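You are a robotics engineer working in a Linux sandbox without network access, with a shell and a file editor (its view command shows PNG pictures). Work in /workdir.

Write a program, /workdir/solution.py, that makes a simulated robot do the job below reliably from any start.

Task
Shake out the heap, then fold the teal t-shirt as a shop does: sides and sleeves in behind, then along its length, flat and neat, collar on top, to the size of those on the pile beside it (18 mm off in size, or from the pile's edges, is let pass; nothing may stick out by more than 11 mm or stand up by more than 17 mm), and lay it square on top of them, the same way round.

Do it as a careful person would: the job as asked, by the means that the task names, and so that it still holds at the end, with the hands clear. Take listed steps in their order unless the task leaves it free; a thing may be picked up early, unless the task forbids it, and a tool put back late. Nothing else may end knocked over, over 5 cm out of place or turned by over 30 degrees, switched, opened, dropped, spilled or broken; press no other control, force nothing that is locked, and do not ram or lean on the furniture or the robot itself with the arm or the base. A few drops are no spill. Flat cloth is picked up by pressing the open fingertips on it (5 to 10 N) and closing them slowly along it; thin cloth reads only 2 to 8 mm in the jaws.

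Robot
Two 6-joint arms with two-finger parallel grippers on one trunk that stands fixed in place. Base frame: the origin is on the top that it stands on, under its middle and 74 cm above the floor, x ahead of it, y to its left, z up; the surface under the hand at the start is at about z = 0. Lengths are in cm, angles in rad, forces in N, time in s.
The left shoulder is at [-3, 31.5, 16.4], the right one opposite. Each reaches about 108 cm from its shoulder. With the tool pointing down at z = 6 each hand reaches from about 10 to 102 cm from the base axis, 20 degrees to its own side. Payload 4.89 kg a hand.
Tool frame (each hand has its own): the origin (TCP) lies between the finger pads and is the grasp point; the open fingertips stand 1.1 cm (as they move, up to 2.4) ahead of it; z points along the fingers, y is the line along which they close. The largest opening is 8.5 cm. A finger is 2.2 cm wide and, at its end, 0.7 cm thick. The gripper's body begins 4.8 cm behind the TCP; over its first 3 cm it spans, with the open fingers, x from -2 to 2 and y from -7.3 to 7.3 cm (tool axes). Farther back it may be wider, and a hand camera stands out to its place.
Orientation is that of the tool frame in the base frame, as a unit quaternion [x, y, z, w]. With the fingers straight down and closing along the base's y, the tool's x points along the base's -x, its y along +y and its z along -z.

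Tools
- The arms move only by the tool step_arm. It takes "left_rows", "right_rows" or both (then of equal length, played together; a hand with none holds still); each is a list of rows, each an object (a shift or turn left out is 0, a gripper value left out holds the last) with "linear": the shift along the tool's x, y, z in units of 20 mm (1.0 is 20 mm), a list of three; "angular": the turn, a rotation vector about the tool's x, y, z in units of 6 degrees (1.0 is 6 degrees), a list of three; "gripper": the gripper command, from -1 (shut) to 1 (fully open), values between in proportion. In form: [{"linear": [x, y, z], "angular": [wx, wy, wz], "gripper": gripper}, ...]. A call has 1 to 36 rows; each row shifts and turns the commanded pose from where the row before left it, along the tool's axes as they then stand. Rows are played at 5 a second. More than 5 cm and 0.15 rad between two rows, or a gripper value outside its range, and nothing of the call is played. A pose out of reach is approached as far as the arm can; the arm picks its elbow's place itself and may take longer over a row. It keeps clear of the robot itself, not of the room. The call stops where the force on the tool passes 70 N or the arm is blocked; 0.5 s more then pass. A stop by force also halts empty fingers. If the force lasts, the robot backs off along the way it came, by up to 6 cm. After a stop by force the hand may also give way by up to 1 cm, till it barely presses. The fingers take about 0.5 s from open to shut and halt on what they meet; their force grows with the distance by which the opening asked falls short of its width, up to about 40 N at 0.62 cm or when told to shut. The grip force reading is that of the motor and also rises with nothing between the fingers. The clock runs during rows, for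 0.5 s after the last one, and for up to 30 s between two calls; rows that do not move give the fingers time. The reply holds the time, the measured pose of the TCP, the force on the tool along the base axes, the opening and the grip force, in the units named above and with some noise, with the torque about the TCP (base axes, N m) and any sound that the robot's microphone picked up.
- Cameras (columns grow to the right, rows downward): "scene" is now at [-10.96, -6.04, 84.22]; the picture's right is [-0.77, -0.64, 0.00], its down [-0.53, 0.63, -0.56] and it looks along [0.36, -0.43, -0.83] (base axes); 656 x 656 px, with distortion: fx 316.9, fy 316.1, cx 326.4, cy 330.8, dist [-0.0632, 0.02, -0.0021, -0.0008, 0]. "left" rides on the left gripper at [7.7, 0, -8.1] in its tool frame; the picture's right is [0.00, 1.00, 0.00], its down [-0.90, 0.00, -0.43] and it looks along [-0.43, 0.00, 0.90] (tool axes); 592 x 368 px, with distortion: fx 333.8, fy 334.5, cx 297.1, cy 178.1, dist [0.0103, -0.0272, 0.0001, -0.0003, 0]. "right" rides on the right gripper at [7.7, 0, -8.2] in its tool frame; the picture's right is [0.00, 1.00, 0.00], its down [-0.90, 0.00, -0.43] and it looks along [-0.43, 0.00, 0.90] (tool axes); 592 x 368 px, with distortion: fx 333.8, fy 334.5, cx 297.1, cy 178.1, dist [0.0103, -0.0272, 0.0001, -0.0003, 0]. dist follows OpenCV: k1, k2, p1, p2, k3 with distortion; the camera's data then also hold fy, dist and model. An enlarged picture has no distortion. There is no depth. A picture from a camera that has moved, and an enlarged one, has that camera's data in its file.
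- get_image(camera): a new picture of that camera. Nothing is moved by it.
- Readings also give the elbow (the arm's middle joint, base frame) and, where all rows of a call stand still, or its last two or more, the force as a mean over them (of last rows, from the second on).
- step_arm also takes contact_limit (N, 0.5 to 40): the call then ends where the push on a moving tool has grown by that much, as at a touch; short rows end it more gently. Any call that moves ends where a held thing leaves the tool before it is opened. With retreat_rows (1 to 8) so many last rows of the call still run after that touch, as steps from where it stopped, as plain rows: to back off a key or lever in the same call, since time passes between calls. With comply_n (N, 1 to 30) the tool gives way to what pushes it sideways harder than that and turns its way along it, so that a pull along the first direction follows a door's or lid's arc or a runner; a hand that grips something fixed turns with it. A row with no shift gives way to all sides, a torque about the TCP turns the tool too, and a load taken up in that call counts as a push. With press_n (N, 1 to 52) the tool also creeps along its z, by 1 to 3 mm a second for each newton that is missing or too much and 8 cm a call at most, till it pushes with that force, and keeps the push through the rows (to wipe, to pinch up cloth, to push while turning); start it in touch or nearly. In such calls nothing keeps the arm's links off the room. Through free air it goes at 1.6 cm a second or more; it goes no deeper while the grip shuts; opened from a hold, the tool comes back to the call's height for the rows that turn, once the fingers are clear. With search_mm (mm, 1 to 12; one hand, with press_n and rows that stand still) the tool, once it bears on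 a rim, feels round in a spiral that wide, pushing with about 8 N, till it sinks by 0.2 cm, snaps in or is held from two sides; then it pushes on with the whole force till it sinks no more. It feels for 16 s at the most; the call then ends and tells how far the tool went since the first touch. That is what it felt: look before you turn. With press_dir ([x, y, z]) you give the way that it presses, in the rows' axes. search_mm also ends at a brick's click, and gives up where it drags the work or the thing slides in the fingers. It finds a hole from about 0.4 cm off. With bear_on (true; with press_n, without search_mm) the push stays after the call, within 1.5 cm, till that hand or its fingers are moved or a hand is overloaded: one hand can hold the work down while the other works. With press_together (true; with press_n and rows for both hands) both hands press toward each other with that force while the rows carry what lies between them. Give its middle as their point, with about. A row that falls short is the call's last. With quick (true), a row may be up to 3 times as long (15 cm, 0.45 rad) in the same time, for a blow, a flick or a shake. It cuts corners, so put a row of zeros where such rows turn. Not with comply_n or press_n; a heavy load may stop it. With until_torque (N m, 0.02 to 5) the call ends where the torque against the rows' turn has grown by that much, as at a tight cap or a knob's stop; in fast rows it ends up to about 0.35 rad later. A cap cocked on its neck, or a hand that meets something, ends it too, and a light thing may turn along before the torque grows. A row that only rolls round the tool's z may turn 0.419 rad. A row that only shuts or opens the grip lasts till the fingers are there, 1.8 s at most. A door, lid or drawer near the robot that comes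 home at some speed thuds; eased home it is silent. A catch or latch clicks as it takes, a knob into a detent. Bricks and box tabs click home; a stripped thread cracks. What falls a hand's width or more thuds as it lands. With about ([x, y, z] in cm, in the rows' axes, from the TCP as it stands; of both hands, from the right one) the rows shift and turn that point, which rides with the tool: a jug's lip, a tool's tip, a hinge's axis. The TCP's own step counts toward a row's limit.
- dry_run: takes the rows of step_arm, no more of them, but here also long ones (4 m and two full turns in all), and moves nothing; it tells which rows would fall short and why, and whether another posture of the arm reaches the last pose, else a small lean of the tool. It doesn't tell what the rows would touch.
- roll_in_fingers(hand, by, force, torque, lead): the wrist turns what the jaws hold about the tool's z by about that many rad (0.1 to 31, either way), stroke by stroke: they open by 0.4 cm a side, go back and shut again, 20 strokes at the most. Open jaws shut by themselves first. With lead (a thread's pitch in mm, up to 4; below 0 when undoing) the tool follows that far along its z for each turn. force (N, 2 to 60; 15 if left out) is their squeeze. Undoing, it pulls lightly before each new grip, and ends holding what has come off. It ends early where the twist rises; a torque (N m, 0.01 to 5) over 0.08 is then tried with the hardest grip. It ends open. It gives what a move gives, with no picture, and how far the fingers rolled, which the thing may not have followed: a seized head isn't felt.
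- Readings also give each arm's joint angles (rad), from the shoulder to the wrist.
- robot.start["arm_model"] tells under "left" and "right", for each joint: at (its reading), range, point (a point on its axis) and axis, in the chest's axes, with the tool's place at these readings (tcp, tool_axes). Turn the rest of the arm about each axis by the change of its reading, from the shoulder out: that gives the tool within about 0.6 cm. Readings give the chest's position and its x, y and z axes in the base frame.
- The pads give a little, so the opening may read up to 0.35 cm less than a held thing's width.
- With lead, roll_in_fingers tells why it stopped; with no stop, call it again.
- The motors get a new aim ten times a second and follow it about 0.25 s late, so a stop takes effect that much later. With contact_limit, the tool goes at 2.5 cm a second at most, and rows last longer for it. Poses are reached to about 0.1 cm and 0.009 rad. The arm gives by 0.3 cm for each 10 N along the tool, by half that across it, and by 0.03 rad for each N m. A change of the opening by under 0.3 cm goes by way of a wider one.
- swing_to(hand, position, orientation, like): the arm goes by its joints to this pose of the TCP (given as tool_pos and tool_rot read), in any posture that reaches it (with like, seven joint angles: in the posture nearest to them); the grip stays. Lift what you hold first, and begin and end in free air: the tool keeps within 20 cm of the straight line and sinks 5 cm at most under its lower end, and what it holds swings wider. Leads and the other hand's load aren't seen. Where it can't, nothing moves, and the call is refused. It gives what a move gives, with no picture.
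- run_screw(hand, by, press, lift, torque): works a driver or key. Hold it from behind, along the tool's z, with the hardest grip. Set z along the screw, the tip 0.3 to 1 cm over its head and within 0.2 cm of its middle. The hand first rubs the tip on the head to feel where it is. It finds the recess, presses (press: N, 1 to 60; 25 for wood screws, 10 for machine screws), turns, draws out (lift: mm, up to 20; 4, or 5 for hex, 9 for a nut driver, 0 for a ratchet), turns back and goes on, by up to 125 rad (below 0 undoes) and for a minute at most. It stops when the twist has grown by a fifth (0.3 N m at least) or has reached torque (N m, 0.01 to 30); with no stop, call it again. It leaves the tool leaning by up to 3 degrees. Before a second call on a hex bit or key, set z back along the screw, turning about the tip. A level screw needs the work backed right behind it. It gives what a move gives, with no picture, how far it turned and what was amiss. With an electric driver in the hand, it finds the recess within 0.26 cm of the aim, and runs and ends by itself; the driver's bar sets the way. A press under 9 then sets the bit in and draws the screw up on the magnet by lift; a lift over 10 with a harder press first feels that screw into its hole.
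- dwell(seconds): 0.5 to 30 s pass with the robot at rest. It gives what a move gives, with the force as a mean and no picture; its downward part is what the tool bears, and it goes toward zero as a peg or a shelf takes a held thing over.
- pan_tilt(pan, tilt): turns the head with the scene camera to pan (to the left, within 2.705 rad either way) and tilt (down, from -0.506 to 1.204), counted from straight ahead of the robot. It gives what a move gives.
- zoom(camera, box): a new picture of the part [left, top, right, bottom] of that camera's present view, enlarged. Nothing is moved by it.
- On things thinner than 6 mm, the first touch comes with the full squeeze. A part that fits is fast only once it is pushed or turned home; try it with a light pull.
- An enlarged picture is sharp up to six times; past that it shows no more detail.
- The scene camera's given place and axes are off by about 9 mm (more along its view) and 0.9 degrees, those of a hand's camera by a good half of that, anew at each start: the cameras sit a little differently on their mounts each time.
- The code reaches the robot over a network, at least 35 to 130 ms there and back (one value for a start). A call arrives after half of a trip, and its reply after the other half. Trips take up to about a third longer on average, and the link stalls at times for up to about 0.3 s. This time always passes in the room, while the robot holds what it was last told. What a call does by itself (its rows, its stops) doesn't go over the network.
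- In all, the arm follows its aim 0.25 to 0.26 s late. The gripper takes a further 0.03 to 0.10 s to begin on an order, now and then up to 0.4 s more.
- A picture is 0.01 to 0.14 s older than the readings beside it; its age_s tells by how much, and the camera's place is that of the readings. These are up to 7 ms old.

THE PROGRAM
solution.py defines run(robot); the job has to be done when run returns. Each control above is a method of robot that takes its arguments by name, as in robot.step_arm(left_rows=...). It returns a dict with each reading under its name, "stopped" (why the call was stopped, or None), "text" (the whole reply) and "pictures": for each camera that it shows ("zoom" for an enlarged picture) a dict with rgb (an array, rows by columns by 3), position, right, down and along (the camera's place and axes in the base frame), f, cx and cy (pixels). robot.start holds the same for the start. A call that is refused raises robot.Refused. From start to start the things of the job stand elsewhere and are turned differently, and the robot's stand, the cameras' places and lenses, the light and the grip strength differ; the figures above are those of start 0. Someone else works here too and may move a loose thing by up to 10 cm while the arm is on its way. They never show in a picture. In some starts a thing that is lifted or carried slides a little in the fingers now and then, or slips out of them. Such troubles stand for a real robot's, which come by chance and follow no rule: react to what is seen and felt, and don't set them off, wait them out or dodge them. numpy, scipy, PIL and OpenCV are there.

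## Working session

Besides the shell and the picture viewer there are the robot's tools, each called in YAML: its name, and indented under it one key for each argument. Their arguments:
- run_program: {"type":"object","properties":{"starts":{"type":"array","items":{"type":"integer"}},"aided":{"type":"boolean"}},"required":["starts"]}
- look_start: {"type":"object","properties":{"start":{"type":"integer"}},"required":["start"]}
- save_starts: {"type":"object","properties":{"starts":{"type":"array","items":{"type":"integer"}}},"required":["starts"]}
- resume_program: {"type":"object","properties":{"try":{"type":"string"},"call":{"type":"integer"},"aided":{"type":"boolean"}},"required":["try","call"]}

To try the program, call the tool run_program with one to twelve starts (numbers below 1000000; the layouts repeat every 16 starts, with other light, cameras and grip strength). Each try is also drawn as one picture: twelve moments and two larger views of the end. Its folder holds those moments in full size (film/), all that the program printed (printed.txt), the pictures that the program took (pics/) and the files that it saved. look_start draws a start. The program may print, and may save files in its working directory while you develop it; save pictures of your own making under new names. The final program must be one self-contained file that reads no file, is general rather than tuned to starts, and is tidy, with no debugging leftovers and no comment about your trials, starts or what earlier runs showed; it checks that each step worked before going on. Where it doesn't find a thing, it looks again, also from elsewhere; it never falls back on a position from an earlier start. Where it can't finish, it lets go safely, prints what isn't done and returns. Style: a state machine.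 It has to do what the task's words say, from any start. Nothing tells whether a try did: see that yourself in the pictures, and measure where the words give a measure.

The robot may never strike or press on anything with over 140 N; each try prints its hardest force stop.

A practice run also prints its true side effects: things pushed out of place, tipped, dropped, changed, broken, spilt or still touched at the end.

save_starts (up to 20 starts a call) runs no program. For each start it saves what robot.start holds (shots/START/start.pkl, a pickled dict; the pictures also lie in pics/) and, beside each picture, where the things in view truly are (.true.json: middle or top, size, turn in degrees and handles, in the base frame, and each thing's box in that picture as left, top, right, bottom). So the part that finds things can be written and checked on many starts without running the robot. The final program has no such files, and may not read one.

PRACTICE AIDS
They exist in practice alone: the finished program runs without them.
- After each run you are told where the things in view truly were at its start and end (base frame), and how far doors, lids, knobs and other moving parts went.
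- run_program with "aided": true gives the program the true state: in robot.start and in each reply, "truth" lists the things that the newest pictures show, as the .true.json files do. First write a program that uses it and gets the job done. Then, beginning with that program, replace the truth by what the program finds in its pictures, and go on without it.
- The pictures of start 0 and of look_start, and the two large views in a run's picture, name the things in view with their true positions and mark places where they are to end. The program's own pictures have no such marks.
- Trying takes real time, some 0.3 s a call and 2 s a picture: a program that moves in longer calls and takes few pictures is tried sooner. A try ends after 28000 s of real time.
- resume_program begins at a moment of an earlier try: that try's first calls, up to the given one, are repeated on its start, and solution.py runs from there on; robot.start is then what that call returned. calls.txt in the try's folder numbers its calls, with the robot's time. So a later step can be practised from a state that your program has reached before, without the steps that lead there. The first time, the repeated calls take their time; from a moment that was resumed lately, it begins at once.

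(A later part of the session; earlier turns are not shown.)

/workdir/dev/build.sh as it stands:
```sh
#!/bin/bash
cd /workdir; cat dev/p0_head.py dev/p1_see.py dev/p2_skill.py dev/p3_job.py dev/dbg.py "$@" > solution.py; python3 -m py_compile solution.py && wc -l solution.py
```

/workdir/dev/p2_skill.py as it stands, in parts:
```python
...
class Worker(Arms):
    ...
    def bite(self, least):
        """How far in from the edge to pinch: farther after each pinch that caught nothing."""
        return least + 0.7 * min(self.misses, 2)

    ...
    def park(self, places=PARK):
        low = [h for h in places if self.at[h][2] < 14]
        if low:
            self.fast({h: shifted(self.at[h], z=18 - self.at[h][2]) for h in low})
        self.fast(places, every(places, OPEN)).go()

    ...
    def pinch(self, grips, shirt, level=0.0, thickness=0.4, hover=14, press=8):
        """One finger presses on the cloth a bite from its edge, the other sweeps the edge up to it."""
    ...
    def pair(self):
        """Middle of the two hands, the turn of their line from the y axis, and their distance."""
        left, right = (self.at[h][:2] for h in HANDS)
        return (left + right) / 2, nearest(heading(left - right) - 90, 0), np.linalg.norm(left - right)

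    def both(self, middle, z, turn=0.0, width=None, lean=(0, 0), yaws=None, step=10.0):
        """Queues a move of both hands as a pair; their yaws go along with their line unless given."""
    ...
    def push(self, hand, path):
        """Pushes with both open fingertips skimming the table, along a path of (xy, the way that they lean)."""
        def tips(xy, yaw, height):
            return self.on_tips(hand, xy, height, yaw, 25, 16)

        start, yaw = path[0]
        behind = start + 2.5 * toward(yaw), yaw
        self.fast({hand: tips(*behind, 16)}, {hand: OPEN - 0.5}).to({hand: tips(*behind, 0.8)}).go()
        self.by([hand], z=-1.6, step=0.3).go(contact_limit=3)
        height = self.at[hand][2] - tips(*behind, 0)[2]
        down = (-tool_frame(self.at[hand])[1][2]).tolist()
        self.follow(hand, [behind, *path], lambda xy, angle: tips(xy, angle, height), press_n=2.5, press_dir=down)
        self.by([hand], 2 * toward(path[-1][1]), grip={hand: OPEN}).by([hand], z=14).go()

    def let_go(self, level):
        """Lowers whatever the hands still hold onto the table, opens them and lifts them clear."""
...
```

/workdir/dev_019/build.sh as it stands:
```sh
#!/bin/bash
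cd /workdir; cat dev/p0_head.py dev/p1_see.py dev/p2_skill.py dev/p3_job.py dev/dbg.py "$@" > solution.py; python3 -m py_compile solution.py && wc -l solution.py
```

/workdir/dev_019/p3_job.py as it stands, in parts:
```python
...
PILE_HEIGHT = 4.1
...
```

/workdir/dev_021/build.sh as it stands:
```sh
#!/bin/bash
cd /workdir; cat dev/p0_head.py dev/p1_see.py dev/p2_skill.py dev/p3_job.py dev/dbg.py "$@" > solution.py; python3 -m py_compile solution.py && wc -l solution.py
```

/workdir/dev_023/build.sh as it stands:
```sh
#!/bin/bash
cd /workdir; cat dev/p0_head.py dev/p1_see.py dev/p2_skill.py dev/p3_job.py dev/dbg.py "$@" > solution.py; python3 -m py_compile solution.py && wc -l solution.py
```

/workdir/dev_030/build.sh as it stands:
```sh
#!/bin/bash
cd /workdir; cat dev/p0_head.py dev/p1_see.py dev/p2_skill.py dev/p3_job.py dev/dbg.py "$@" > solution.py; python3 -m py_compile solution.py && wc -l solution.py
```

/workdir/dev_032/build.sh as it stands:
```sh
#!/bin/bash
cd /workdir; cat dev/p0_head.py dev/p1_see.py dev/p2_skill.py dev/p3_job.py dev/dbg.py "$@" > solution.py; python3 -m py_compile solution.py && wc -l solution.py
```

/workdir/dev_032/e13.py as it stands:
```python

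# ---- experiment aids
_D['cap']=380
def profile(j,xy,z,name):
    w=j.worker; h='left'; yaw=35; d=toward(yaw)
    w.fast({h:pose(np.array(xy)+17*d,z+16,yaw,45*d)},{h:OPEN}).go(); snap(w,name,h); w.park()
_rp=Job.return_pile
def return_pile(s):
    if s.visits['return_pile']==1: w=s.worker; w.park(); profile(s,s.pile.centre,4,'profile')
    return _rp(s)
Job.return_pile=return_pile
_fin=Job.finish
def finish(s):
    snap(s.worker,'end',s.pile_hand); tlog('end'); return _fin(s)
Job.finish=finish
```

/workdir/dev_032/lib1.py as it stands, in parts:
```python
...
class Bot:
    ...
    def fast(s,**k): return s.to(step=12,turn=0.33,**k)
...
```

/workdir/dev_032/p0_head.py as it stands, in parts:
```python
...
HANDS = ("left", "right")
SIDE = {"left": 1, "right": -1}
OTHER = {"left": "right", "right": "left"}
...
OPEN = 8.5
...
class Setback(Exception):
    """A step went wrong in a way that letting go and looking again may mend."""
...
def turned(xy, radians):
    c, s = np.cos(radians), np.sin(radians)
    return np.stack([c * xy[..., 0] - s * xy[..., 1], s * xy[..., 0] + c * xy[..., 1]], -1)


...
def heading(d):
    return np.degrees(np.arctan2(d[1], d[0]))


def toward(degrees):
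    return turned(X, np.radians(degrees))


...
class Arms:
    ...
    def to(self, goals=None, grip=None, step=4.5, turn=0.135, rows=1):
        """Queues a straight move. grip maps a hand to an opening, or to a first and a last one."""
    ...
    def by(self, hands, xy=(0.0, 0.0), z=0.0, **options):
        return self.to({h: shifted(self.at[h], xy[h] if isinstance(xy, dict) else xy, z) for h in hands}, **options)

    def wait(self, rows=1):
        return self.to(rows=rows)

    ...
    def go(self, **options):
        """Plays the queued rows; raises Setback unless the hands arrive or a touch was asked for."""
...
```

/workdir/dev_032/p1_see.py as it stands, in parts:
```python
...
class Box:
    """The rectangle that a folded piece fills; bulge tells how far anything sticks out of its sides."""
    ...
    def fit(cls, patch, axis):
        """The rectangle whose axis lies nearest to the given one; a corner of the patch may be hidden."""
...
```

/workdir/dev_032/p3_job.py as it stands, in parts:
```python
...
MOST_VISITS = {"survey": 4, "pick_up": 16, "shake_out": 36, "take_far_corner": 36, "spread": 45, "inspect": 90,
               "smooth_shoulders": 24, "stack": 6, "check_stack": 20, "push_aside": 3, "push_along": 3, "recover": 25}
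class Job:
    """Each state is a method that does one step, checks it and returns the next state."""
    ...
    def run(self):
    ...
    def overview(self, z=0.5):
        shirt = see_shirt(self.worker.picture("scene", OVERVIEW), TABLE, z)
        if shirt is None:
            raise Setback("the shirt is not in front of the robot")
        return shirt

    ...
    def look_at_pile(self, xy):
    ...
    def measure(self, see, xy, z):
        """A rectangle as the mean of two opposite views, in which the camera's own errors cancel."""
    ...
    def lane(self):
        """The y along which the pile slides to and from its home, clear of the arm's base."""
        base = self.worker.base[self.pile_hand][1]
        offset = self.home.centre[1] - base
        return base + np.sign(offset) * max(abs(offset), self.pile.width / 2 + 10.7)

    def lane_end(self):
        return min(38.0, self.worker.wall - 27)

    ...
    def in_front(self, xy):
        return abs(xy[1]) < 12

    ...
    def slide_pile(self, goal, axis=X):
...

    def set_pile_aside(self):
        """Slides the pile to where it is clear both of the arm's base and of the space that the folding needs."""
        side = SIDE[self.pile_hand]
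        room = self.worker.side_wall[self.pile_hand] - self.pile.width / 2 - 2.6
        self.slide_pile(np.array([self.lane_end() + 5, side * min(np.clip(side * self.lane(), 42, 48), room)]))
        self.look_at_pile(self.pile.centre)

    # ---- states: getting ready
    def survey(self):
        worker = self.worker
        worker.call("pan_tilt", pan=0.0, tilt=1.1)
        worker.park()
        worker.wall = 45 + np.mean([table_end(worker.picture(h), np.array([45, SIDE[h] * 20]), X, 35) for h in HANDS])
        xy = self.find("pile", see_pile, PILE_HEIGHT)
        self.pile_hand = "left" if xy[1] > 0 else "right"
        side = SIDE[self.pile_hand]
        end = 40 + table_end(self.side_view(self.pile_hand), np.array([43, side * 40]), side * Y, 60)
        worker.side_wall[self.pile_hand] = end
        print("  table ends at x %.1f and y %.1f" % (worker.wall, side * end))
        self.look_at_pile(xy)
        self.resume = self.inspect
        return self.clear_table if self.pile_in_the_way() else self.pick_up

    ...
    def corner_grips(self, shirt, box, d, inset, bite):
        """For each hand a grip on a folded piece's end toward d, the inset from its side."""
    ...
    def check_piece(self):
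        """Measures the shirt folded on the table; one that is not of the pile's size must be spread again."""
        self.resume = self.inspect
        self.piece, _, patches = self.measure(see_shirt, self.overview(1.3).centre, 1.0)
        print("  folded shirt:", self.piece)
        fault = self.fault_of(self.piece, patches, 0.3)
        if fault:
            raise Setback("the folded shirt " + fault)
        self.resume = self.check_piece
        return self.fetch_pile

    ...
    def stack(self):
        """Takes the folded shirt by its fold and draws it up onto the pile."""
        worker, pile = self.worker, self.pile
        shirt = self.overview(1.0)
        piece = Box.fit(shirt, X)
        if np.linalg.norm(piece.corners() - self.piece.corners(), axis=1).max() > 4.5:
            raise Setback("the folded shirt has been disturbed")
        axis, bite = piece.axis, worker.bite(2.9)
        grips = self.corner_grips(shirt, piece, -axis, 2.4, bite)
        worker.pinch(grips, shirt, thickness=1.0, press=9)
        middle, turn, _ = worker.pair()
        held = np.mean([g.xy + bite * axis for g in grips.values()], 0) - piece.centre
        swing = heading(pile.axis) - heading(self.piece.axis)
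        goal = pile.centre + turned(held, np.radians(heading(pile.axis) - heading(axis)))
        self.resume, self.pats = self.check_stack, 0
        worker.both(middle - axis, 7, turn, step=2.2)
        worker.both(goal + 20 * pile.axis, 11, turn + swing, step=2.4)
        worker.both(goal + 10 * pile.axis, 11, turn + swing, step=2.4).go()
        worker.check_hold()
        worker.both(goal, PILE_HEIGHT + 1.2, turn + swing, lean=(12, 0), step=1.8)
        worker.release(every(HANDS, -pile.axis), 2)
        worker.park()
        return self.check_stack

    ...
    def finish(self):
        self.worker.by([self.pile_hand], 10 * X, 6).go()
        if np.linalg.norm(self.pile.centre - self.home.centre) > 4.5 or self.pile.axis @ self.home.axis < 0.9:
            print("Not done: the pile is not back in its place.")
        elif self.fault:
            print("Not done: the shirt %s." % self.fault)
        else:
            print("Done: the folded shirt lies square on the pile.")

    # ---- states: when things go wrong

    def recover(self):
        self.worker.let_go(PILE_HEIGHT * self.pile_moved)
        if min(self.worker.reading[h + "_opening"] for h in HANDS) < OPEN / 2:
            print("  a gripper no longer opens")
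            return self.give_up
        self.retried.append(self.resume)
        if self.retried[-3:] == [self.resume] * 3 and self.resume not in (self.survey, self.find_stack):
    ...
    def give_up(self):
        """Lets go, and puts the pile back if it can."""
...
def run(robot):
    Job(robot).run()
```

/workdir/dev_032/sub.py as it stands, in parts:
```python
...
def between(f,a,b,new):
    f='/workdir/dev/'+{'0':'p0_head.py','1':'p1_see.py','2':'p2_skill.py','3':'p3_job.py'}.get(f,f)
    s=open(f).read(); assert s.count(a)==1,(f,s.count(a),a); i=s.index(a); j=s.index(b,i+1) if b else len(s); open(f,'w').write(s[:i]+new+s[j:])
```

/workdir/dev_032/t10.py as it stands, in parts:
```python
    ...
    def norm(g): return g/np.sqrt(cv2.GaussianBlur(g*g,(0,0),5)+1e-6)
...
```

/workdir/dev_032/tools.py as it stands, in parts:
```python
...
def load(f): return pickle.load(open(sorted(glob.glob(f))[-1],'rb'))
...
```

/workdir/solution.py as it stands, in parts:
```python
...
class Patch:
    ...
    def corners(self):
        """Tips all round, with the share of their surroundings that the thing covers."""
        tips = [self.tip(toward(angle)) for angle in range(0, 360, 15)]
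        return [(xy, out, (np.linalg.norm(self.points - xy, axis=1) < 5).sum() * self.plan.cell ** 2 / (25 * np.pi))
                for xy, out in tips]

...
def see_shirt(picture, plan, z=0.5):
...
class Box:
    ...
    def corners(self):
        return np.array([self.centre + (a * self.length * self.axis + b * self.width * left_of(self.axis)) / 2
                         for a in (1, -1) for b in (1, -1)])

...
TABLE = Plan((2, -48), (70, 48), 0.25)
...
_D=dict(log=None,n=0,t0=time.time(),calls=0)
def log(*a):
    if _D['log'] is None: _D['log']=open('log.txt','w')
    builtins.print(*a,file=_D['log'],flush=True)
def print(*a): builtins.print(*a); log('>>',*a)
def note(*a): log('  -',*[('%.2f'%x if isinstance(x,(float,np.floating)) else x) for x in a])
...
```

```bash
cd /workdir; python3 - <<'E'
import sys; sys.path.insert(0,'dev'); from sub import *
sub('2','''        behind = start + 2.5 * toward(yaw), yaw
        self.fast({hand: tips(*behind, 16)}, {hand: OPEN - 0.5}).to({hand: tips(*behind, 0.8)}).go()
        self.by([hand], z=-1.6, step=0.3).go(contact_limit=3)
''','''        behind = start + 3.5 * toward(yaw), yaw
        self.fast({hand: tips(*behind, 16)}, {hand: OPEN - 0.5}).to({hand: tips(*behind, 1.5)}).go()
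        self.by([hand], z=-2.7, step=0.3).go(contact_limit=3)
''')
sub('3','''        return base + np.sign(offset) * max(abs(offset), self.pile.width / 2 + 10.7)
''','''        room = abs(offset) - self.pile.width / 2
        return self.home.centre[1] + np.sign(offset) * max(np.clip(12 - room, 0, 2.3), 10.2 - room)
''')
sub('3','''        hand = "left" if xy[1] > 0 else "right"
        worker.park({OTHER''','''        hand = OTHER[self.pile_hand] if self.in_front(self.pile.centre) else "left" if xy[1] > 0 else "right"
        worker.park({OTHER''')
between('3','''        axis, bite = piece.axis, worker.bite(2.9)''','''        self.resume, self.pats = self.check_stack, 0''','''        worker.pinch(self.corner_grips(shirt, piece, -piece.axis, 2.4, worker.bite(2.9)), shirt, thickness=1.0, press=9)
        middle, turn, _ = worker.pair()
        swing = heading(pile.axis) - heading(self.piece.axis)
        moved = Box.fit(shirt, X).centre - self.piece_seen
        goal = pile.centre + turned(middle - self.piece.centre, np.radians(swing))
''')
E
grep -n -A26 'def stack' dev/p3_job.py; grep -h -B3 -A3 'passed its limit' runs/*_start{19,65,96}/log.txt | cut -c1-220
```

```text
549:    def stack(self):
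550-        """Takes the folded shirt by its fold and draws it up onto the pile."""
551-        worker, pile = self.worker, self.pile
552-        shirt = self.overview(1.0)
553-        piece = Box.fit(shirt, X)
554-        if np.linalg.norm(piece.corners() - self.piece.corners(), axis=1).max() > 4.5:
555-            raise Setback("the folded shirt has been disturbed")
556-        worker.pinch(self.corner_grips(shirt, piece, -piece.axis, 2.4, worker.bite(2.9)), shirt, thickness=1.0, press=9)
557-        middle, turn, _ = worker.pair()
558-        swing = heading(pile.axis) - heading(self.piece.axis)
559-        moved = Box.fit(shirt, X).centre - self.piece_seen
560-        goal = pile.centre + turned(middle - self.piece.centre, np.radians(swing))
561-        self.resume, self.pats = self.check_stack, 0
562-        worker.both(middle - axis, 7, turn, step=2.2)
563-        worker.both(goal + 20 * pile.axis, 11, turn + swing, step=2.4)
564-        worker.both(goal + 10 * pile.axis, 11, turn + swing, step=2.4).go()
565-        worker.check_hold()
566-        worker.both(goal, PILE_HEIGHT + 1.2, turn + swing, lean=(12, 0), step=1.8)
567-        worker.release(every(HANDS, -pile.axis), 2)
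568-        worker.park()
569-        return self.check_stack
570-
571-    def check_stack(self):
572-        """Measures the shirt on the pile. A hump is patted down; a shirt that is not neat is folded anew."""
573-        pile, self.resume = self.pile, self.inspect
574-        top, pictures, patches = self.measure(see_shirt, pile.centre, PILE_HEIGHT + 1.0)
575-        edges = np.mean([pile.beyond(patch.outline).max() for patch in patches])
  - spread side width 39.05 front False
#66 release<lay_ahead t 106.9 r1191 | 47.7 19.7 13.3 F 0.2 -0.7 -0.5 o0.0 g0 | 44.6 -19.5 12.8 F 0.0 -0.2 0.1 o0.33 g43
    ! stops so far: 1, the hardest at 76 N
    ! stopped in row 19 (left hand): the force on the tool passed its limit at 76 N (the readings are from after the stop); the commanded pose is now the measured one
>>   setback: stopped in row 19 (left hand): the force on the tool passed its limit at 76 N (the readings are from after the stop); the commanded pose is now the measured one
>> 107 s: recover
#67 let_go<recover t 107.7 r1200 | 44.7 -19.5 5.2 F -0.7 0.9 0.1 o0.33 g43
    ! stops so far: 1, the hardest at 76 N
--
  - spread hem width 33.76 front False
#199 release<lay_ahead t 301.7 r2524 | -4.5 13.3 53.0 F -0.1 -4.0 2.3 o0.02 g0 | -0.0 -27.5 47.2 F -5.3 -3.9 -3.0 o0.01 g0
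    ! stops so far: 1, the hardest at 649 N
    ! stopped in row 12 (left hand): the force on the tool passed its limit at 649 N (the readings are from after the stop); the commanded pose is now the measured one
>>   setback: stopped in row 12 (left hand): the force on the tool passed its limit at 649 N (the readings are from after the stop); the commanded pose is now the measured one
>> 302 s: recover
#200 let_go<recover t 308.2 r2605 | -3.3 13.1 58.6 F 0.7 0.9 0.6 o0.02 g0 | -8.9 -13.0 70.9 F -0.3 -0.8 -0.9 o0.01 g0
    ! stops so far: 1, the hardest at 649 N
--
  - spread hem width 31.62 front True
#173 release<lay_across t 282.6 r3411 | 51.4 13.1 40.7 F -0.4 0.6 0.0 o0.2 g27 | 20.8 13.1 41.2 F 0.4 0.5 -0.5 o0.21 g27
    ! stops so far: 1, the hardest at 70 N
    ! stopped in row 12 (left hand): the force on the tool passed its limit at 70 N (the readings are from after the stop); the commanded pose is now the measured one
>>   setback: stopped in row 12 (left hand): the force on the tool passed its limit at 70 N (the readings are from after the stop); the commanded pose is now the measured one
>> 283 s: recover
#174 let_go<recover t 286.0 r3436 | 37.7 15.7 4.7 F 0.2 -0.5 -0.5 o0.2 g27 | 37.8 -15.1 5.1 F 0.6 0.8 0.5 o0.24 g27
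    ! stops so far: 1, the hardest at 70 N
```

```bash
cd /workdir; cat > dev/t19.py <<'E'
import re,sys,glob,pickle,os,numpy as np
sys.path.insert(0,'/workdir'); os.chdir('/tmp')
from solution import *
import builtins; print=builtins.print
for d in sorted(sum((glob.glob('/workdir/runs/%s_*'%r) for r in sys.argv[1:]),[])):
    L=open(d+'/log.txt').read().split('\n')
    for i in [k for k,l in enumerate(L) if re.match(r'>> \d+ s: stack$',l)]:
        j=max(k for k in range(i) if L[k].endswith('s: check_piece'))
        C=glob.glob(d+'/*overview_s.pkl')+glob.glob(d+'/*inspect_s.pkl')
        if not C: continue
        ref=pickle.load(open(C[0],'rb'))
        a,b=(Box.fit(see_shirt(dict(ref,rgb=cv2.imread(d+'/'+L[k+1].split()[1]+'.jpg')[...,::-1].copy()),TABLE,1.0),X) for k in (j,i))
        print(d[14:],b.centre-a.centre,'%.1f'%(heading(b.axis)-heading(a.axis)),'%.2f'%np.linalg.norm(a.corners()-b.corners(),axis=1).max())
E
python3 dev/t19.py 031 032
```

```text
031_start171 [0.01 0.01] -0.0 0.02
031_start76 [-0. -0.] -0.1 0.05
031_start77 [-0.01  0.01] 0.0 0.03
031_start78 [-0.01  0.01] -0.3 0.10
031_start79 [-0.02 -0.01] -0.2 0.09
031_start80 [ 0.   -0.02] 0.2 0.06
031_start81 [-0.    0.04] -0.0 0.08
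031_start82 [0.01 0.  ] 0.0 0.02
031_start83 [ 0.01 -0.01] 0.2 0.06
031_start84 [-0.01  0.02] 0.2 0.09
032_start186 [-0.03  0.02] 0.4 0.16
032_start187 [-0. -0.] -0.4 0.15
032_start86 [-0.  0.] 0.0 0.01
032_start87 [-0.   -0.02] -0.1 0.06
032_start88 [-0.09  0.02] 0.0 0.18
032_start89 [0. 0.] 0.1 0.05
032_start92 [-0.   -0.01] 0.0 0.03
032_start93 [ 0.02 -0.01] -0.1 0.06
032_start94 [-0.24 -0.  ] 0.0 0.49
032_start97 [-0.    0.01] 0.1 0.04
032_start99 [-0.  0.] 0.0 0.01
```

```bash
cd /workdir; python3 - <<'E'
import sys; sys.path.insert(0,'dev'); from sub import *
sub('3','''        self.piece, _, patches = self.measure(see_shirt, self.overview(1.3).centre, 1.0)
''','''        self.shirt = self.overview(1.0)
        self.piece, _, patches = self.measure(see_shirt, self.shirt.centre, 1.0)
''')
sub('3','''        if np.linalg.norm(piece.corners() - self.piece.corners(), axis=1).max() > 4.5:''','''        if np.linalg.norm(piece.corners() - Box.fit(self.shirt, X).corners(), axis=1).max() > 0.9:''')
sub('3','''        moved = Box.fit(shirt, X).centre - self.piece_seen
''','')
sub('3','worker.both(middle - axis, 7, turn, step=2.2)','worker.both(middle - piece.axis, 7, turn, step=2.2)')
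sub('3','''        worker.both(goal, PILE_HEIGHT + 1.2, turn + swing, lean=(12, 0), step=1.8)
''','''        worker.both(goal, PILE_HEIGHT + 2.3, turn + swing, lean=(12, 0), step=1.8).wait().by(HANDS, z=-1, rows=2)
''')
sub('3','''    def set_pile_aside(self):
        """Slides the pile to where it is clear both of the arm's base and of the space that the folding needs."""
        side = SIDE[self.pile_hand]
        room = self.worker.side_wall[self.pile_hand] - self.pile.width / 2 - 2.6
        self.slide_pile(np.array([self.lane_end() + 5, side * min(np.clip(side * self.lane(), 42, 48), room)]))
        self.look_at_pile(self.pile.centre)
''','''    def set_pile_aside(self):
        """Slides the pile to where it is clear both of the arm's base and of the space that the folding needs."""
        side = SIDE[self.pile_hand]
        room = self.worker.side_wall[self.pile_hand] - self.pile.width / 2 - 2.6
        self.slide_pile(np.array([self.lane_end() + 5, side * min(np.clip(side * self.lane(), 42, 48), room)]))
        self.look_at_pile(self.pile.centre)
''')
E
grep -n -A18 'def give_up' dev/p3_job.py
```

```text
656:    def give_up(self):
657-        """Lets go, and puts the pile back if it can."""
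658-        try:
659-            self.worker.let_go(PILE_HEIGHT * self.pile_moved)
660-            if self.pile_moved and not self.stacked:
661-                with suppress(Setback):
662-                    self.look_at_pile(self.pile.centre)
663-                if self.in_front(self.pile.centre):
664-                    self.set_pile_aside()
665-                self.slide_pile(self.home.centre)
666-                self.worker.park()
667-        except (Setback, self.worker.robot.Refused) as setback:
668-            print("  setback:", setback)
669-        print("Not done: " + ("the pile is not back in its place." if self.stacked else "the shirt is not folded and on the pile."))
670-
671-
672-def run(robot):
673-    Job(robot).run()
```

```bash
cd /workdir; python3 - <<'E'
import sys; sys.path.insert(0,'dev'); from sub import *
between('3','''        if np.linalg.norm(self.pile.centre - self.home.centre) > 4.5 or''','''    # ---- states: when things go wrong''','''        return self.report

    def report(self):
        """Says what is not done, if anything."""
        undone = ["the shirt " + self.fault] if self.fault else []
        if self.pile_moved and (np.linalg.norm(self.pile.centre - self.home.centre) > 4.5
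                                or self.pile.axis @ self.home.axis < 0.9):
            undone.append("the pile is not back in its place")
        print("Not done: %s." % "; ".join(undone) if undone else "Done: the folded shirt lies square on the pile.")

''')
between('3','''    def give_up(self):''','''def run(robot):''','''    def give_up(self):
        """Lets go, and puts the pile back if it is bare."""
        self.fault = (self.fault or "was not seen in its place") if self.stacked else "is not folded and on the pile"
        try:
            self.worker.let_go(PILE_HEIGHT * self.pile_moved)
            if self.pile_moved and not self.stacked:
                self.look_at_pile(self.pile.centre)
                if self.in_front(self.pile.centre):
                    self.set_pile_aside()
                self.slide_pile(self.home.centre)
                self.worker.park()
        except (Setback, self.worker.robot.Refused) as setback:
            print("  setback:", setback)
        return self.report


''')
E
tail -52 dev/p3_job.py; cat > dev/final.sh <<'E'
#!/bin/bash
cd /workdir; cat dev/p0_head.py dev/p1_see.py dev/p2_skill.py dev/p3_job.py | grep -v '^ *note(' > solution.py; python3 -m py_compile solution.py && wc -l solution.py; grep -n 'note(' solution.py
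E
chmod +x dev/final.sh
cat dev/e13.py | sed "s/_D\['cap'\]=380/_D['cap']=800/" > dev/e16.py; cat >> dev/e16.py <<'E'
MOST_VISITS['recover']=12
_cs=Job.check_stack
def check_stack(s):
    nxt=_cs(s)
    if not _D.get('redone'):
        _D['redone']=1; s.stacked=False; s.resume=s.inspect; raise Setback('forced redo')
    return nxt
Job.check_stack=check_stack
E
dev/build.sh dev/e13.py; for c in a b c d; do python3 dev/m9.py $c 2>&1 | grep 'XX\|setback\|one\|Error' | cut -c1-160 | head -8; done
```

```text
        return self.push_pile([(halfway, 0.0), (goal, turn)], 0, self.pile.length / 2 + 0.6)

    def find_stack(self):
        patch = self.close_look("pile", see_shirt, self.pile_hand, self.pile.centre, PILE_HEIGHT + 1.2)
        top = Box.fit(patch, self.pile.axis)
        print("  pile:", top)
        self.pile = self.pile.moved(top.centre, top.axis)
        return self.return_pile

    def finish(self):
        self.worker.by([self.pile_hand], 10 * X, 6).go()
        return self.report

    def report(self):
        """Says what is not done, if anything."""
        undone = ["the shirt " + self.fault] if self.fault else []
        if self.pile_moved and (np.linalg.norm(self.pile.centre - self.home.centre) > 4.5
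                                or self.pile.axis @ self.home.axis < 0.9):
            undone.append("the pile is not back in its place")
        print("Not done: %s." % "; ".join(undone) if undone else "Done: the folded shirt lies square on the pile.")

    # ---- states: when things go wrong

    def recover(self):
        self.worker.let_go(PILE_HEIGHT * self.pile_moved)
        if min(self.worker.reading[h + "_opening"] for h in HANDS) < OPEN / 2:
            print("  a gripper no longer opens")
            return self.give_up
        self.retried.append(self.resume)
        if self.retried[-3:] == [self.resume] * 3 and self.resume not in (self.survey, self.find_stack):
            self.retried.clear()
            return self.inspect
        return self.resume

    def give_up(self):
        """Lets go, and puts the pile back if it is bare."""
        self.fault = (self.fault or "was not seen in its place") if self.stacked else "is not folded and on the pile"
        try:
            self.worker.let_go(PILE_HEIGHT * self.pile_moved)
            if self.pile_moved and not self.stacked:
                self.look_at_pile(self.pile.centre)
                if self.in_front(self.pile.centre):
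                    self.set_pile_aside()
                self.slide_pile(self.home.centre)
                self.worker.park()
        except (Setback, self.worker.robot.Refused) as setback:
            print("  setback:", setback)
        return self.report


def run(robot):
    Job(robot).run()
1655 solution.py
XX drag [(24.6, -64.3, 6), (36.0, -63.1, 0), (43.0, -48.0, 0)]
XX drag [(35.9, -25.4, 0), (25.9, -23.9, 0), (25.0, 0.0, 0)]
XX push [([25.5, 10.9], 90), ([26.1, -3.2], 99), ([30.6, -31.2], 99), ([34.4, -52.2], 90)]
XX push [([47.3, -63.0], 0), ([39.2, -63.1], 0), ([31.1, -62.1], 4)]
>> Done: the folded shirt lies square on the pile.
XX survey right side -8.6 [ 44. -49.  39.]
XX drag [(5.3, -18.5, 3), (33.0, -19.2, 0), (40.0, -37.7, 0)]
XX lay_ahead left rad -0.2 [16. 28. 42.]
XX lay_ahead left rad -0.0 [16. 27. 40.]
XX spread right side -0.1 [ 20. -10.  19.]
XX drag [(31.1, -24.1, 0), (21.1, -22.6, 0), (19.2, 0.1, 0)]
XX push [([19.8, 11.0], 90), ([21.7, -8.3], 90)]
XX push [([34.6, -19.2], 0), ([23.2, -19.2], 0), ([11.8, -18.6], 2)]
XX drag [(18.0, -78.5, -12), (36.0, -76.0, 0), (43.0, -48.0, 0)]
XX drag [(34.2, -24.9, 0), (24.2, -23.4, 0), (22.8, -0.0, 0)]
XX push [([23.4, 10.8], 90), ([24.1, -3.3], 102), ([30.1, -31.2], 102), ([34.4, -65.1], 90)]
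XX push [([47.3, -76.0], 0), ([35.9, -76.0], 0), ([24.4, -76.9], -4)]
>> Done: the folded shirt lies square on the pile.
XX drag [(30.0, -65.9, -4), (36.0, -65.0, 0), (43.0, -48.0, 0)]
XX drag [(34.2, -24.9, 0), (24.2, -23.4, 0), (22.8, -0.0, 0)]
XX push [([23.4, 10.8], 90), ([24.1, -3.3], 102), ([30.1, -31.2], 102), ([34.4, -54.0], 90)]
XX push [([47.3, -64.9], 0), ([41.9, -64.9], 0), ([36.5, -65.6], -3)]
>> Done: the folded shirt lies square on the pile.
```

```bash
cd /workdir; dev/build.sh dev/e16.py
```

```text
1663 solution.py
```

run_program:
  starts: [202,203,196,199]
  aided: true

```text
start 202: the program ran to its end; ended at 885 s after 586 calls; force stops 0; side effects: none; picture: runs/037_start202/film.png
truly, at the start (base frame, cm): teal t-shirt middle [26.3, 2.7, 3.5]
truly, at the end (base frame, cm): teal t-shirt middle [-2.6, -19.9, 5.3]; folded orange t-shirt middle [-1.6, -19.2, 3.1], turned -86.0 degrees; folded grey t-shirt middle [0.4, -19.3, 1.0], turned -88.0 degrees
ing -3, bulge 0.4; 0.8 from the edges, stands up by 1.8
  setback: forced redo
332 s: recover
338 s: inspect
338 s: pick_up
348 s: shake_out
359 s: clear_table
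  pile: 21.0 x 23.7 at (22.0, 2.8) heading -4, bulge 0.4
  pile: 21.0 x 23.8 at (39.7, -38.0) heading -1, bulge 0.4
375 s: inspect
375 s: pick_up
384 s: shake_out
392 s: take_far_corner
398 s: shake_out
406 s: take_far_corner
412 s: spread
428 s: inspect
  misfit flat 2.97, folded once 0.27
433 s: spread
450 s: inspect
  misfit flat 2.45, folded once 0.09
457 s: spread
475 s: inspect
  misfit flat 0.79, folded once 0.22
475 s: smooth_shoulders
491 s: inspect
  misfit flat 0.59, folded once 0.24
496 s: spread
513 s: inspect
  misfit flat 0.46, folded once 0.28
513 s: smooth_shoulders
528 s: inspect
  misfit flat 0.50, folded once 0.30
534 s: spread
549 s: inspect
  misfit flat 2.71, folded once 0.15
556 s: spread
575 s: inspect
  misfit flat 0.41, folded once 0.22
575 s: smooth_shoulders
586 s: inspect
  misfit flat 0.37, folded once 0.13
592 s: spread
609 s: inspect
  misfit flat 0.67, folded once 0.12
615 s: spread
631 s: inspect
  misfit flat 2.60, folded once 0.16
638 s: spread
657 s: inspect
  misfit flat 0.60, folded once 0.35
664 s: spread
682 s: inspect
  misfit flat 0.35, folded once 0.19
690 s: spread
706 s: inspect
  misfit flat 2.47, folded once 0.19
712 s: spread
731 s: inspect
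  misfit flat 0.50, folded once 0.28
731 s: fold_first_side
746 s: check_first_side
  first fold 0.6 from its line, slope 0.005, bulge 0.3
746 s: fold_second_side
760 s: check_strip
  strip: 19.5 x 48.2 at (32.9, 0.4) heading -178, bulge 0.2
760 s: fold_length
777 s: check_piece
  folded shirt: 20.9 x 22.6 at (48.4, 0.1) heading -0, bulge 0.1
782 s: fetch_pile
  pile: 21.0 x 23.8 at (39.7, -38.0) heading -1, bulge 0.3
  pile: 20.9 x 24.5 at (23.2, 0.2) heading -0, bulge 0.3
  pile: 20.9 x 24.0 at (22.1, 0.1) heading -0, bulge 0.3
819 s: stack
834 s: check_stack
  on the pile: 21.6 x 24.1 at (22.4, -0.4) heading -1, bulge 0.2; 1.0 from the edges, stands up by 0.9
838 s: pat_down
852 s: check_stack
  on the pile: 21.7 x 24.1 at (22.3, -0.4) heading -1, bulge 0.2; 1.1 from the edges, stands up by 0.8
857 s: return_pile
862 s: push_aside
871 s: find_stack
  pile: 21.6 x 23.8 at (23.5, -19.6) heading -4, bulge 0.2
873 s: return_pile
873 s: push_along
882 s: find_stack
  pile: 21.8 x 24.2 at (-1.8, -20.0) heading 2, bulge 0.2
883 s: return_pile
883 s: finish
885 s: report
Done: the folded shirt lies square on the pile.

start 203: the program ran to its end; ended at 595 s after 400 calls; force stops 0; side effects: none; picture: runs/037_start203/film.png
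truly, at the start (base frame, cm): teal t-shirt middle [26.0, -0.3, 3.5]
truly, at the end (base frame, cm): teal t-shirt middle [1.7, -18.9, 5.3]; folded orange t-shirt middle [2.6, -18.8, 3.1], turned -88.0 degrees; folded grey t-shirt middle [4.3, -18.7, 1.0], turned -88.0 degrees

110 s: recover
  setback: a hand did not get where it was sent
115 s: recover
120 s: inspect
  misfit flat 0.77, folded once 0.27
126 s: shake_out
135 s: take_far_corner
139 s: spread
156 s: inspect
  misfit flat 2.94, folded once 0.13
161 s: spread
178 s: inspect
  misfit flat 2.24, folded once 0.07
185 s: spread
203 s: inspect
  misfit flat 0.30, folded once 0.12
203 s: fold_first_side
218 s: check_first_side
  first fold 0.6 from its line, slope -0.012, bulge 0.3
218 s: fold_second_side
233 s: check_strip
  strip: 19.4 x 49.0 at (34.1, -0.2) heading 179, bulge 0.4
233 s: fold_length
251 s: check_piece
  folded shirt: 20.4 x 22.8 at (48.7, 1.7) heading 2, bulge 0.3
257 s: fetch_pile
  pile: 21.1 x 24.0 at (40.1, -38.5) heading 0, bulge 0.4
  pile: 21.1 x 24.1 at (21.9, 0.8) heading 1, bulge 0.3
280 s: stack
296 s: check_stack
  on the pile: 20.9 x 25.1 at (21.7, 0.5) heading 0, bulge 0.4; 1.0 from the edges, stands up by 1.4
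  setback: forced redo
301 s: recover
306 s: inspect
306 s: pick_up
317 s: shake_out
328 s: clear_table
  pile: 21.0 x 23.9 at (22.2, 0.8) heading 1, bulge 0.5
  pile: 21.1 x 24.0 at (40.1, -38.4) heading -0, bulge 0.3
344 s: inspect
344 s: pick_up
354 s: shake_out
362 s: take_far_corner
370 s: shake_out
377 s: take_far_corner
383 s: spread
400 s: inspect
  misfit flat 2.88, folded once 0.09
406 s: spread
422 s: inspect
  misfit flat 2.31, folded once 0.89
430 s: spread
448 s: inspect
  misfit flat 0.33, folded once 0.13
448 s: fold_first_side
463 s: check_first_side
  first fold 0.4 from its line, slope 0.007, bulge 0.2
463 s: fold_second_side
479 s: check_strip
  strip: 19.5 x 48.3 at (32.5, 0.4) heading 177, bulge 0.6
479 s: fold_length
497 s: check_piece
  folded shirt: 20.3 x 24.8 at (47.7, 1.5) heading 1, bulge 0.3
502 s: fetch_pile
  pile: 21.1 x 23.9 at (39.5, -39.3) heading -3, bulge 0.4
  pile: 21.0 x 25.1 at (19.3, 0.8) heading 0, bulge 0.3
526 s: stack
542 s: check_stack
  on the pile: 20.7 x 24.7 at (19.4, 0.6) heading -0, bulge 0.3; 0.7 from the edges, stands up by 1.0
546 s: pat_down
560 s: check_stack
  on the pile: 20.7 x 24.6 at (19.4, 0.6) heading -0, bulge 0.3; 0.7 from the edges, stands up by 0.8
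566 s: return_pile
572 s: push_aside
582 s: find_stack
  pile: 20.5 x 24.4 at (21.0, -19.4) heading -6, bulge 0.3
583 s: return_pile
583 s: push_along
592 s: find_stack
  pile: 20.5 x 24.5 at (2.7, -19.0) heading 1, bulge 0.3
594 s: return_pile
594 s: finish
595 s: report
Done: the folded shirt lies square on the pile.

start 196: the program ran to its end; ended at 914 s after 585 calls; force stops 0; side effects: tee pile was pushed out of place; picture: runs/037_start196/film.png
truly, at the start (base frame, cm): teal t-shirt middle [32.7, -47.1, 3.5]
truly, at the end (base frame, cm): teal t-shirt middle [30.1, -52.1, 5.3]
e_far_corner
376 s: spread
391 s: inspect
  misfit flat 2.91, folded once 0.11
398 s: spread
418 s: change_hands
418 s: inspect
  misfit flat 2.35, folded once 0.73
426 s: shake_out
434 s: take_far_corner
439 s: spread
455 s: inspect
  misfit flat 2.71, folded once 0.14
461 s: spread
477 s: inspect
  misfit flat 1.82, folded once 0.71
484 s: shake_out
492 s: take_far_corner
499 s: spread
514 s: inspect
  misfit flat 2.26, folded once 0.13
521 s: spread
537 s: inspect
  misfit flat 1.01, folded once 0.75
545 s: spread
563 s: inspect
  misfit flat 0.26, folded once 0.12
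563 s: fold_first_side
579 s: check_first_side
  first fold 0.7 from its line, slope -0.040, bulge 0.4
579 s: fold_second_side
594 s: check_strip
  strip: 19.1 x 49.6 at (38.5, 0.3) heading 179, bulge 0.3
594 s: fold_length
610 s: check_piece
  folded shirt: 18.1 x 22.9 at (53.5, 1.0) heading -1, bulge 0.5
  setback: the folded shirt is not of the pile's size
617 s: recover
622 s: inspect
622 s: pick_up
632 s: shake_out
640 s: take_far_corner
648 s: shake_out
655 s: take_far_corner
662 s: spread
678 s: inspect
  misfit flat 2.56, folded once 0.13
684 s: spread
700 s: inspect
  misfit flat 2.16, folded once 0.06
707 s: spread
725 s: inspect
  misfit flat 0.04, folded once 0.03
725 s: fold_first_side
741 s: check_first_side
  first fold 0.0 from its line, slope -0.015, bulge 0.3
741 s: fold_second_side
756 s: check_strip
  strip: 19.5 x 50.4 at (39.7, -1.2) heading -179, bulge 0.4
756 s: fold_length
772 s: check_piece
  folded shirt: 19.1 x 24.3 at (54.7, -0.2) heading 3, bulge 0.5
779 s: fetch_pile
  pile: 20.5 x 23.2 at (42.9, -47.5) heading 0, bulge 0.4
  pile: 20.6 x 25.1 at (29.0, -1.3) heading 3, bulge 0.3
  pile: 20.5 x 23.8 at (27.3, -1.6) heading 3, bulge 0.3
820 s: stack
838 s: check_stack
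  on the pile: 19.3 x 24.1 at (26.1, -1.5) heading 4, bulge 0.2; 1.5 from the edges, stands up by 0.9
842 s: pat_down
857 s: check_stack
  on the pile: 19.3 x 24.0 at (26.1, -1.4) heading 4, bulge 0.2; 1.5 from the edges, stands up by 0.7
862 s: return_pile
868 s: push_aside
879 s: find_stack
  pile: 19.2 x 23.7 at (31.0, -52.7) heading 3, bulge 0.3
883 s: return_pile
883 s: push_aside
891 s: find_stack
  pile: 19.2 x 23.7 at (31.0, -52.7) heading 3, bulge 0.3
895 s: return_pile
895 s: push_aside
904 s: find_stack
  pile: 19.2 x 23.7 at (31.0, -52.7) heading 3, bulge 0.4
909 s: return_pile
909 s: give_up
914 s: report
Not done: the shirt was not seen in its place; the pile is not back in its place.

start 199: the program ran to its end; ended at 871 s after 589 calls; force stops 1, the hardest at 70 N; side effects: none; picture: runs/037_start199/film.png
truly, at the start (base frame, cm): teal t-shirt middle [38.6, -37.8, 3.5]; folded orange t-shirt middle [15.5, -68.5, 3.1], turned -74.0 degrees
truly, at the end (base frame, cm): teal t-shirt middle [43.7, 0.0, 0.5]
.0
286 s: fetch_pile
  pile: 21.5 x 24.0 at (14.8, -69.1) heading 17, bulge 0.6
  pile: 21.1 x 24.1 at (43.4, -48.8) heading -2, bulge 0.4
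  pile: 21.0 x 24.1 at (26.3, -2.9) heading 6, bulge 0.4
323 s: stack
339 s: check_stack
  on the pile: 21.7 x 24.6 at (25.5, -3.3) heading 3, bulge 1.0; 2.0 from the edges, stands up by 0.6
  setback: the shirt does not lie square on the pile
344 s: recover
350 s: inspect
350 s: pick_up
360 s: shake_out
371 s: clear_table
  pile: 21.1 x 24.3 at (25.7, -3.3) heading 6, bulge 0.5
  pile: 21.1 x 24.1 at (42.6, -47.6) heading 0, bulge 0.4
388 s: inspect
388 s: pick_up
397 s: shake_out
404 s: take_far_corner
411 s: shake_out
418 s: take_far_corner
424 s: spread
438 s: inspect
  misfit flat 3.28, folded once 0.23
444 s: shake_out
451 s: take_far_corner
456 s: spread
471 s: inspect
  misfit flat 3.65, folded once 0.54
476 s: shake_out
484 s: take_far_corner
490 s: spread
505 s: inspect
  misfit flat 3.03, folded once 1.12
511 s: shake_out
519 s: take_far_corner
524 s: spread
539 s: inspect
  misfit flat 3.27, folded once 0.09
544 s: shake_out
552 s: take_far_corner
557 s: spread
573 s: inspect
  misfit flat 2.87, folded once 0.07
579 s: spread
595 s: inspect
  misfit flat 2.00, folded once 0.05
601 s: spread
617 s: change_hands
623 s: spread
640 s: inspect
  misfit flat 0.23, folded once 0.10
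640 s: fold_first_side
655 s: check_first_side
  first fold -0.0 from its line, slope 0.004, bulge 0.3
655 s: fold_second_side
670 s: check_strip
  strip: 19.3 x 49.7 at (37.3, 4.1) heading 179, bulge 0.3
670 s: fold_length
686 s: check_piece
  folded shirt: 21.1 x 24.9 at (51.9, 1.6) heading -2, bulge 1.4
691 s: fetch_pile
  pile: 21.1 x 24.1 at (42.7, -47.6) heading -0, bulge 0.3
  pile: 21.0 x 24.5 at (25.7, 2.4) heading -2, bulge 0.3
  pile: 21.0 x 24.4 at (24.4, 2.3) heading -2, bulge 0.3
731 s: stack
748 s: check_stack
  on the pile: 21.4 x 24.0 at (23.8, 2.3) heading -1, bulge 1.2; 1.4 from the edges, stands up by 0.8
  setback: the shirt has an edge that sticks out
752 s: recover
758 s: inspect
758 s: pick_up
769 s: shake_out
780 s: clear_table
  pile: 21.0 x 24.3 at (23.9, 1.8) heading -2, bulge 0.3
  pile: 21.1 x 24.0 at (42.7, -47.3) heading 1, bulge 0.3
797 s: inspect
797 s: pick_up
808 s: shake_out
815 s: take_far_corner
823 s: shake_out
830 s: take_far_corner
835 s: spread
850 s: inspect
850 s: give_up
  pile: 21.1 x 24.2 at (42.7, -47.3) heading 1, bulge 0.3
871 s: report
Not done: the shirt is not folded and on the pile.
```

```bash
cd /workdir; python3 dev/t12.py 037
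```

```text
037_196  plan off [ 0.1 -0.1] resid [-0.9 -0.3] dL -0.3 dW 0.0 dA -1 Fz [ 3.7  2.9] pile moved [ 0.0  0.0] true off [-0.8 -0.4]
037_196  plan off [ 0.0  0.2] resid [-1.2 -0.1] dL -0.2 dW 0.2 dA 1 Fz [ 2.4  2.3] pile moved [-0.9 -0.1] true off [-0.3  0.2]
037_199  plan off [-0.0 -0.0] resid [-0.8 -0.4] dL -0.3 dW 0.4 dA -3 Fz [ 1.7  2.5] pile moved [-0.1  0.0] true off [-0.7 -0.4]
037_199  plan off [ 0.1  0.1] resid [-0.7 -0.1] dL -0.9 dW 0.3 dA 1 Fz [ 1.5  2.4] pile moved [ 0.0  0.0] true off [-0.6  0.0]
037_202  plan off [ 0.1  0.1] resid [ 0.2  0.1] dL 1.1 dW 0.9 dA 0 Fz [ 2.5  4.3] pile moved [-0.7  0.2] true off [ 1.0  0.0]
037_202  plan off [-0.0 -0.1] resid [ 0.3 -0.4] dL 1.5 dW 0.7 dA -1 Fz [ 6.2  3.6] pile moved [ 0.6 -0.1] true off [-0.3 -0.4]
037_203  plan off [ 0.1 -0.1] resid [-0.3 -0.2] dL 2.3 dW 0.5 dA -1 Fz [ 3.9  3.3] pile moved [ 0.0  0.0] true off [-0.2 -0.3]
037_203  plan off [ 0.1 -0.1] resid [ 0.0 -0.1] dL -0.1 dW 0.4 dA 0 Fz [ 2.5  2.9] pile moved [ 0.0  0.0] true off [ 0.1 -0.2]
```

```bash
cd /workdir; head -8 runs/037_start196/log.txt | cut -c1-150; grep -m2 '>>   \(table\|pile\)' runs/037_start196/log.txt; awk '/s: return_pile/{f=1} f' runs/037_start196/log.txt | grep -v '^   pic' | cut -c1-260 | head -40
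```

```text
>> 0 s: survey
#1 survey<run t 1.5 r1 | 55.7 -6.5 28.4 F -1.0 0.8 -0.3 o8.51 g0 | 44.5 -67.4 34.1 F -0.4 -0.1 -0.5 o8.51 g0
#2 park<survey t 3.9 r3 | 45.9 20.1 42.0 F 0.1 -0.2 -0.1 o8.51 g0 | 46.0 -20.1 41.9 F 0.2 0.5 0.2 o8.51 g0
   pic 001_survey_l #3
   pic 002_survey_r #4
   pic 003_views_s #5
#6 side_view<views t 6.0 r7 | 43.0 -26.1 42.0 F -0.4 -0.4 0.4 o8.51 g0
   pic 004_side_view_r #7
>>   table ends at x 68.0 and y -94.5
>>   pile: 20.7 x 23.3 at (6.7, -75.7) heading -10, bulge 0.3
>> 862 s: return_pile
#554 park<return_pile t 864.5 r8529 | 46.0 20.0 42.0 F 0.0 0.2 -0.4 o8.53 g0 | 45.9 -20.0 41.9 F 0.0 0.1 0.0 o8.52 g0
#555 profile<return_pile t 866.0 r8530 | 41.0 8.0 20.0 F -0.6 -0.2 0.4 o8.53 g0
#557 park<profile t 867.5 r8533 | 46.4 20.0 42.0 F -0.1 0.0 -0.4 o8.53 g0 | 46.0 -20.0 41.9 F -0.2 0.2 0.8 o8.52 g0
>> 868 s: push_aside
#558 push<push_pile t 869.9 r8535 | 27.1 13.0 0.7 F -0.6 -0.6 0.2 o8.05 g0
#559 push<push_pile t 872.0 r8537 | 27.1 13.1 -0.8 F -0.2 -0.2 0.6 o8.05 g0
    ! stopped in row 7 (right hand): the force on the tool changed by as much as was asked; the commanded pose now lies on the row's line, as far along as the tool got
#560 follow<push t 877.7 r8637 | 31.8 -41.6 -0.8 F 0.3 2.4 3.2 o8.05 g1
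    ! right hand out of reach, approached as far as the arm can: row 25 (row 25: the arm would meet the robot's body; short by 2.6 cm and 0.0 rad)
#561 push<push_pile t 879.4 r8644 | 31.7 -39.6 13.1 F 0.6 0.9 1.1 o8.52 g0
>> 879 s: find_stack
#562 picture_from_above<close_look t 881.5 r8646 | 35.3 -75.7 30.2 F 0.1 -0.5 -0.2 o8.52 g0
#564 picture_from_above<close_look t 882.7 r8648 | 32.7 -54.1 30.0 F 0.1 -0.3 0.1 o8.52 g0
>>   pile: 19.2 x 23.7 at (31.0, -52.7) heading 3, bulge 0.3
>> 883 s: return_pile
>> 883 s: push_aside
#566 push<push_pile t 885.6 r8651 | 31.0 -38.2 0.5 F -1.1 0.4 1.2 o8.02 g0
#567 push<push_pile t 887.6 r8653 | 31.0 -38.3 -0.8 F -0.3 1.0 -0.1 o8.02 g0
    ! stopped in row 7 (right hand): the force on the tool changed by as much as was asked; the commanded pose now lies on the row's line, as far along as the tool got
#568 follow<push t 889.0 r8654 | 30.9 -39.9 -0.8 F -0.2 2.6 4.1 o8.09 g1
    ! right hand out of reach, approached as far as the arm can: row 4 (row 4: the arm would meet the robot's body; short by 1.0 cm and 0.0 rad)
#569 push<push_pile t 890.7 r8656 | 30.7 -37.9 13.1 F 0.2 -0.1 -0.9 o8.53 g0
>> 891 s: find_stack
#570 picture_from_above<close_look t 893.3 r8658 | 35.0 -75.6 30.1 F -0.2 0.4 0.1 o8.53 g0
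#572 picture_from_above<close_look t 895.2 r8661 | 32.7 -54.5 29.9 F 0.3 0.5 0.5 o8.53 g0
>>   pile: 19.2 x 23.7 at (31.0, -52.7) heading 3, bulge 0.3
>> 895 s: return_pile
>> 895 s: push_aside
#574 push<push_pile t 898.8 r8665 | 31.0 -38.3 0.7 F -0.3 -0.2 -0.1 o8.04 g0
#575 push<push_pile t 900.9 r8667 | 31.0 -38.3 -0.8 F -0.4 0.6 0.1 o8.04 g0
    ! stopped in row 7 (right hand): the force on the tool changed by as much as was asked; the commanded pose now lies on the row's line, as far along as the tool got
#576 follow<push t 902.4 r8669 | 30.9 -39.9 -0.8 F 0.5 1.5 3.7 o8.04 g1
    ! right hand out of reach, approached as far as the arm can: row 4 (row 4: the arm would meet the robot's body; short by 1.0 cm and 0.0 rad)
#577 push<push_pile t 904.0 r8670 | 30.9 -37.8 13.1 F 0.2 0.0 -0.5 o8.54 g0
>> 904 s: find_stack
#578 picture_from_above<close_look t 906.6 r8673 | 35.2 -75.7 30.0 F -1.1 0.0 -0.3 o8.54 g0
#580 picture_from_above<close_look t 908.6 r8675 | 32.7 -54.5 30.1 F 0.6 -0.3 0.2 o8.54 g0
>>   pile: 19.2 x 23.7 at (31.0, -52.7) heading 3, bulge 0.4
>> 909 s: return_pile
```

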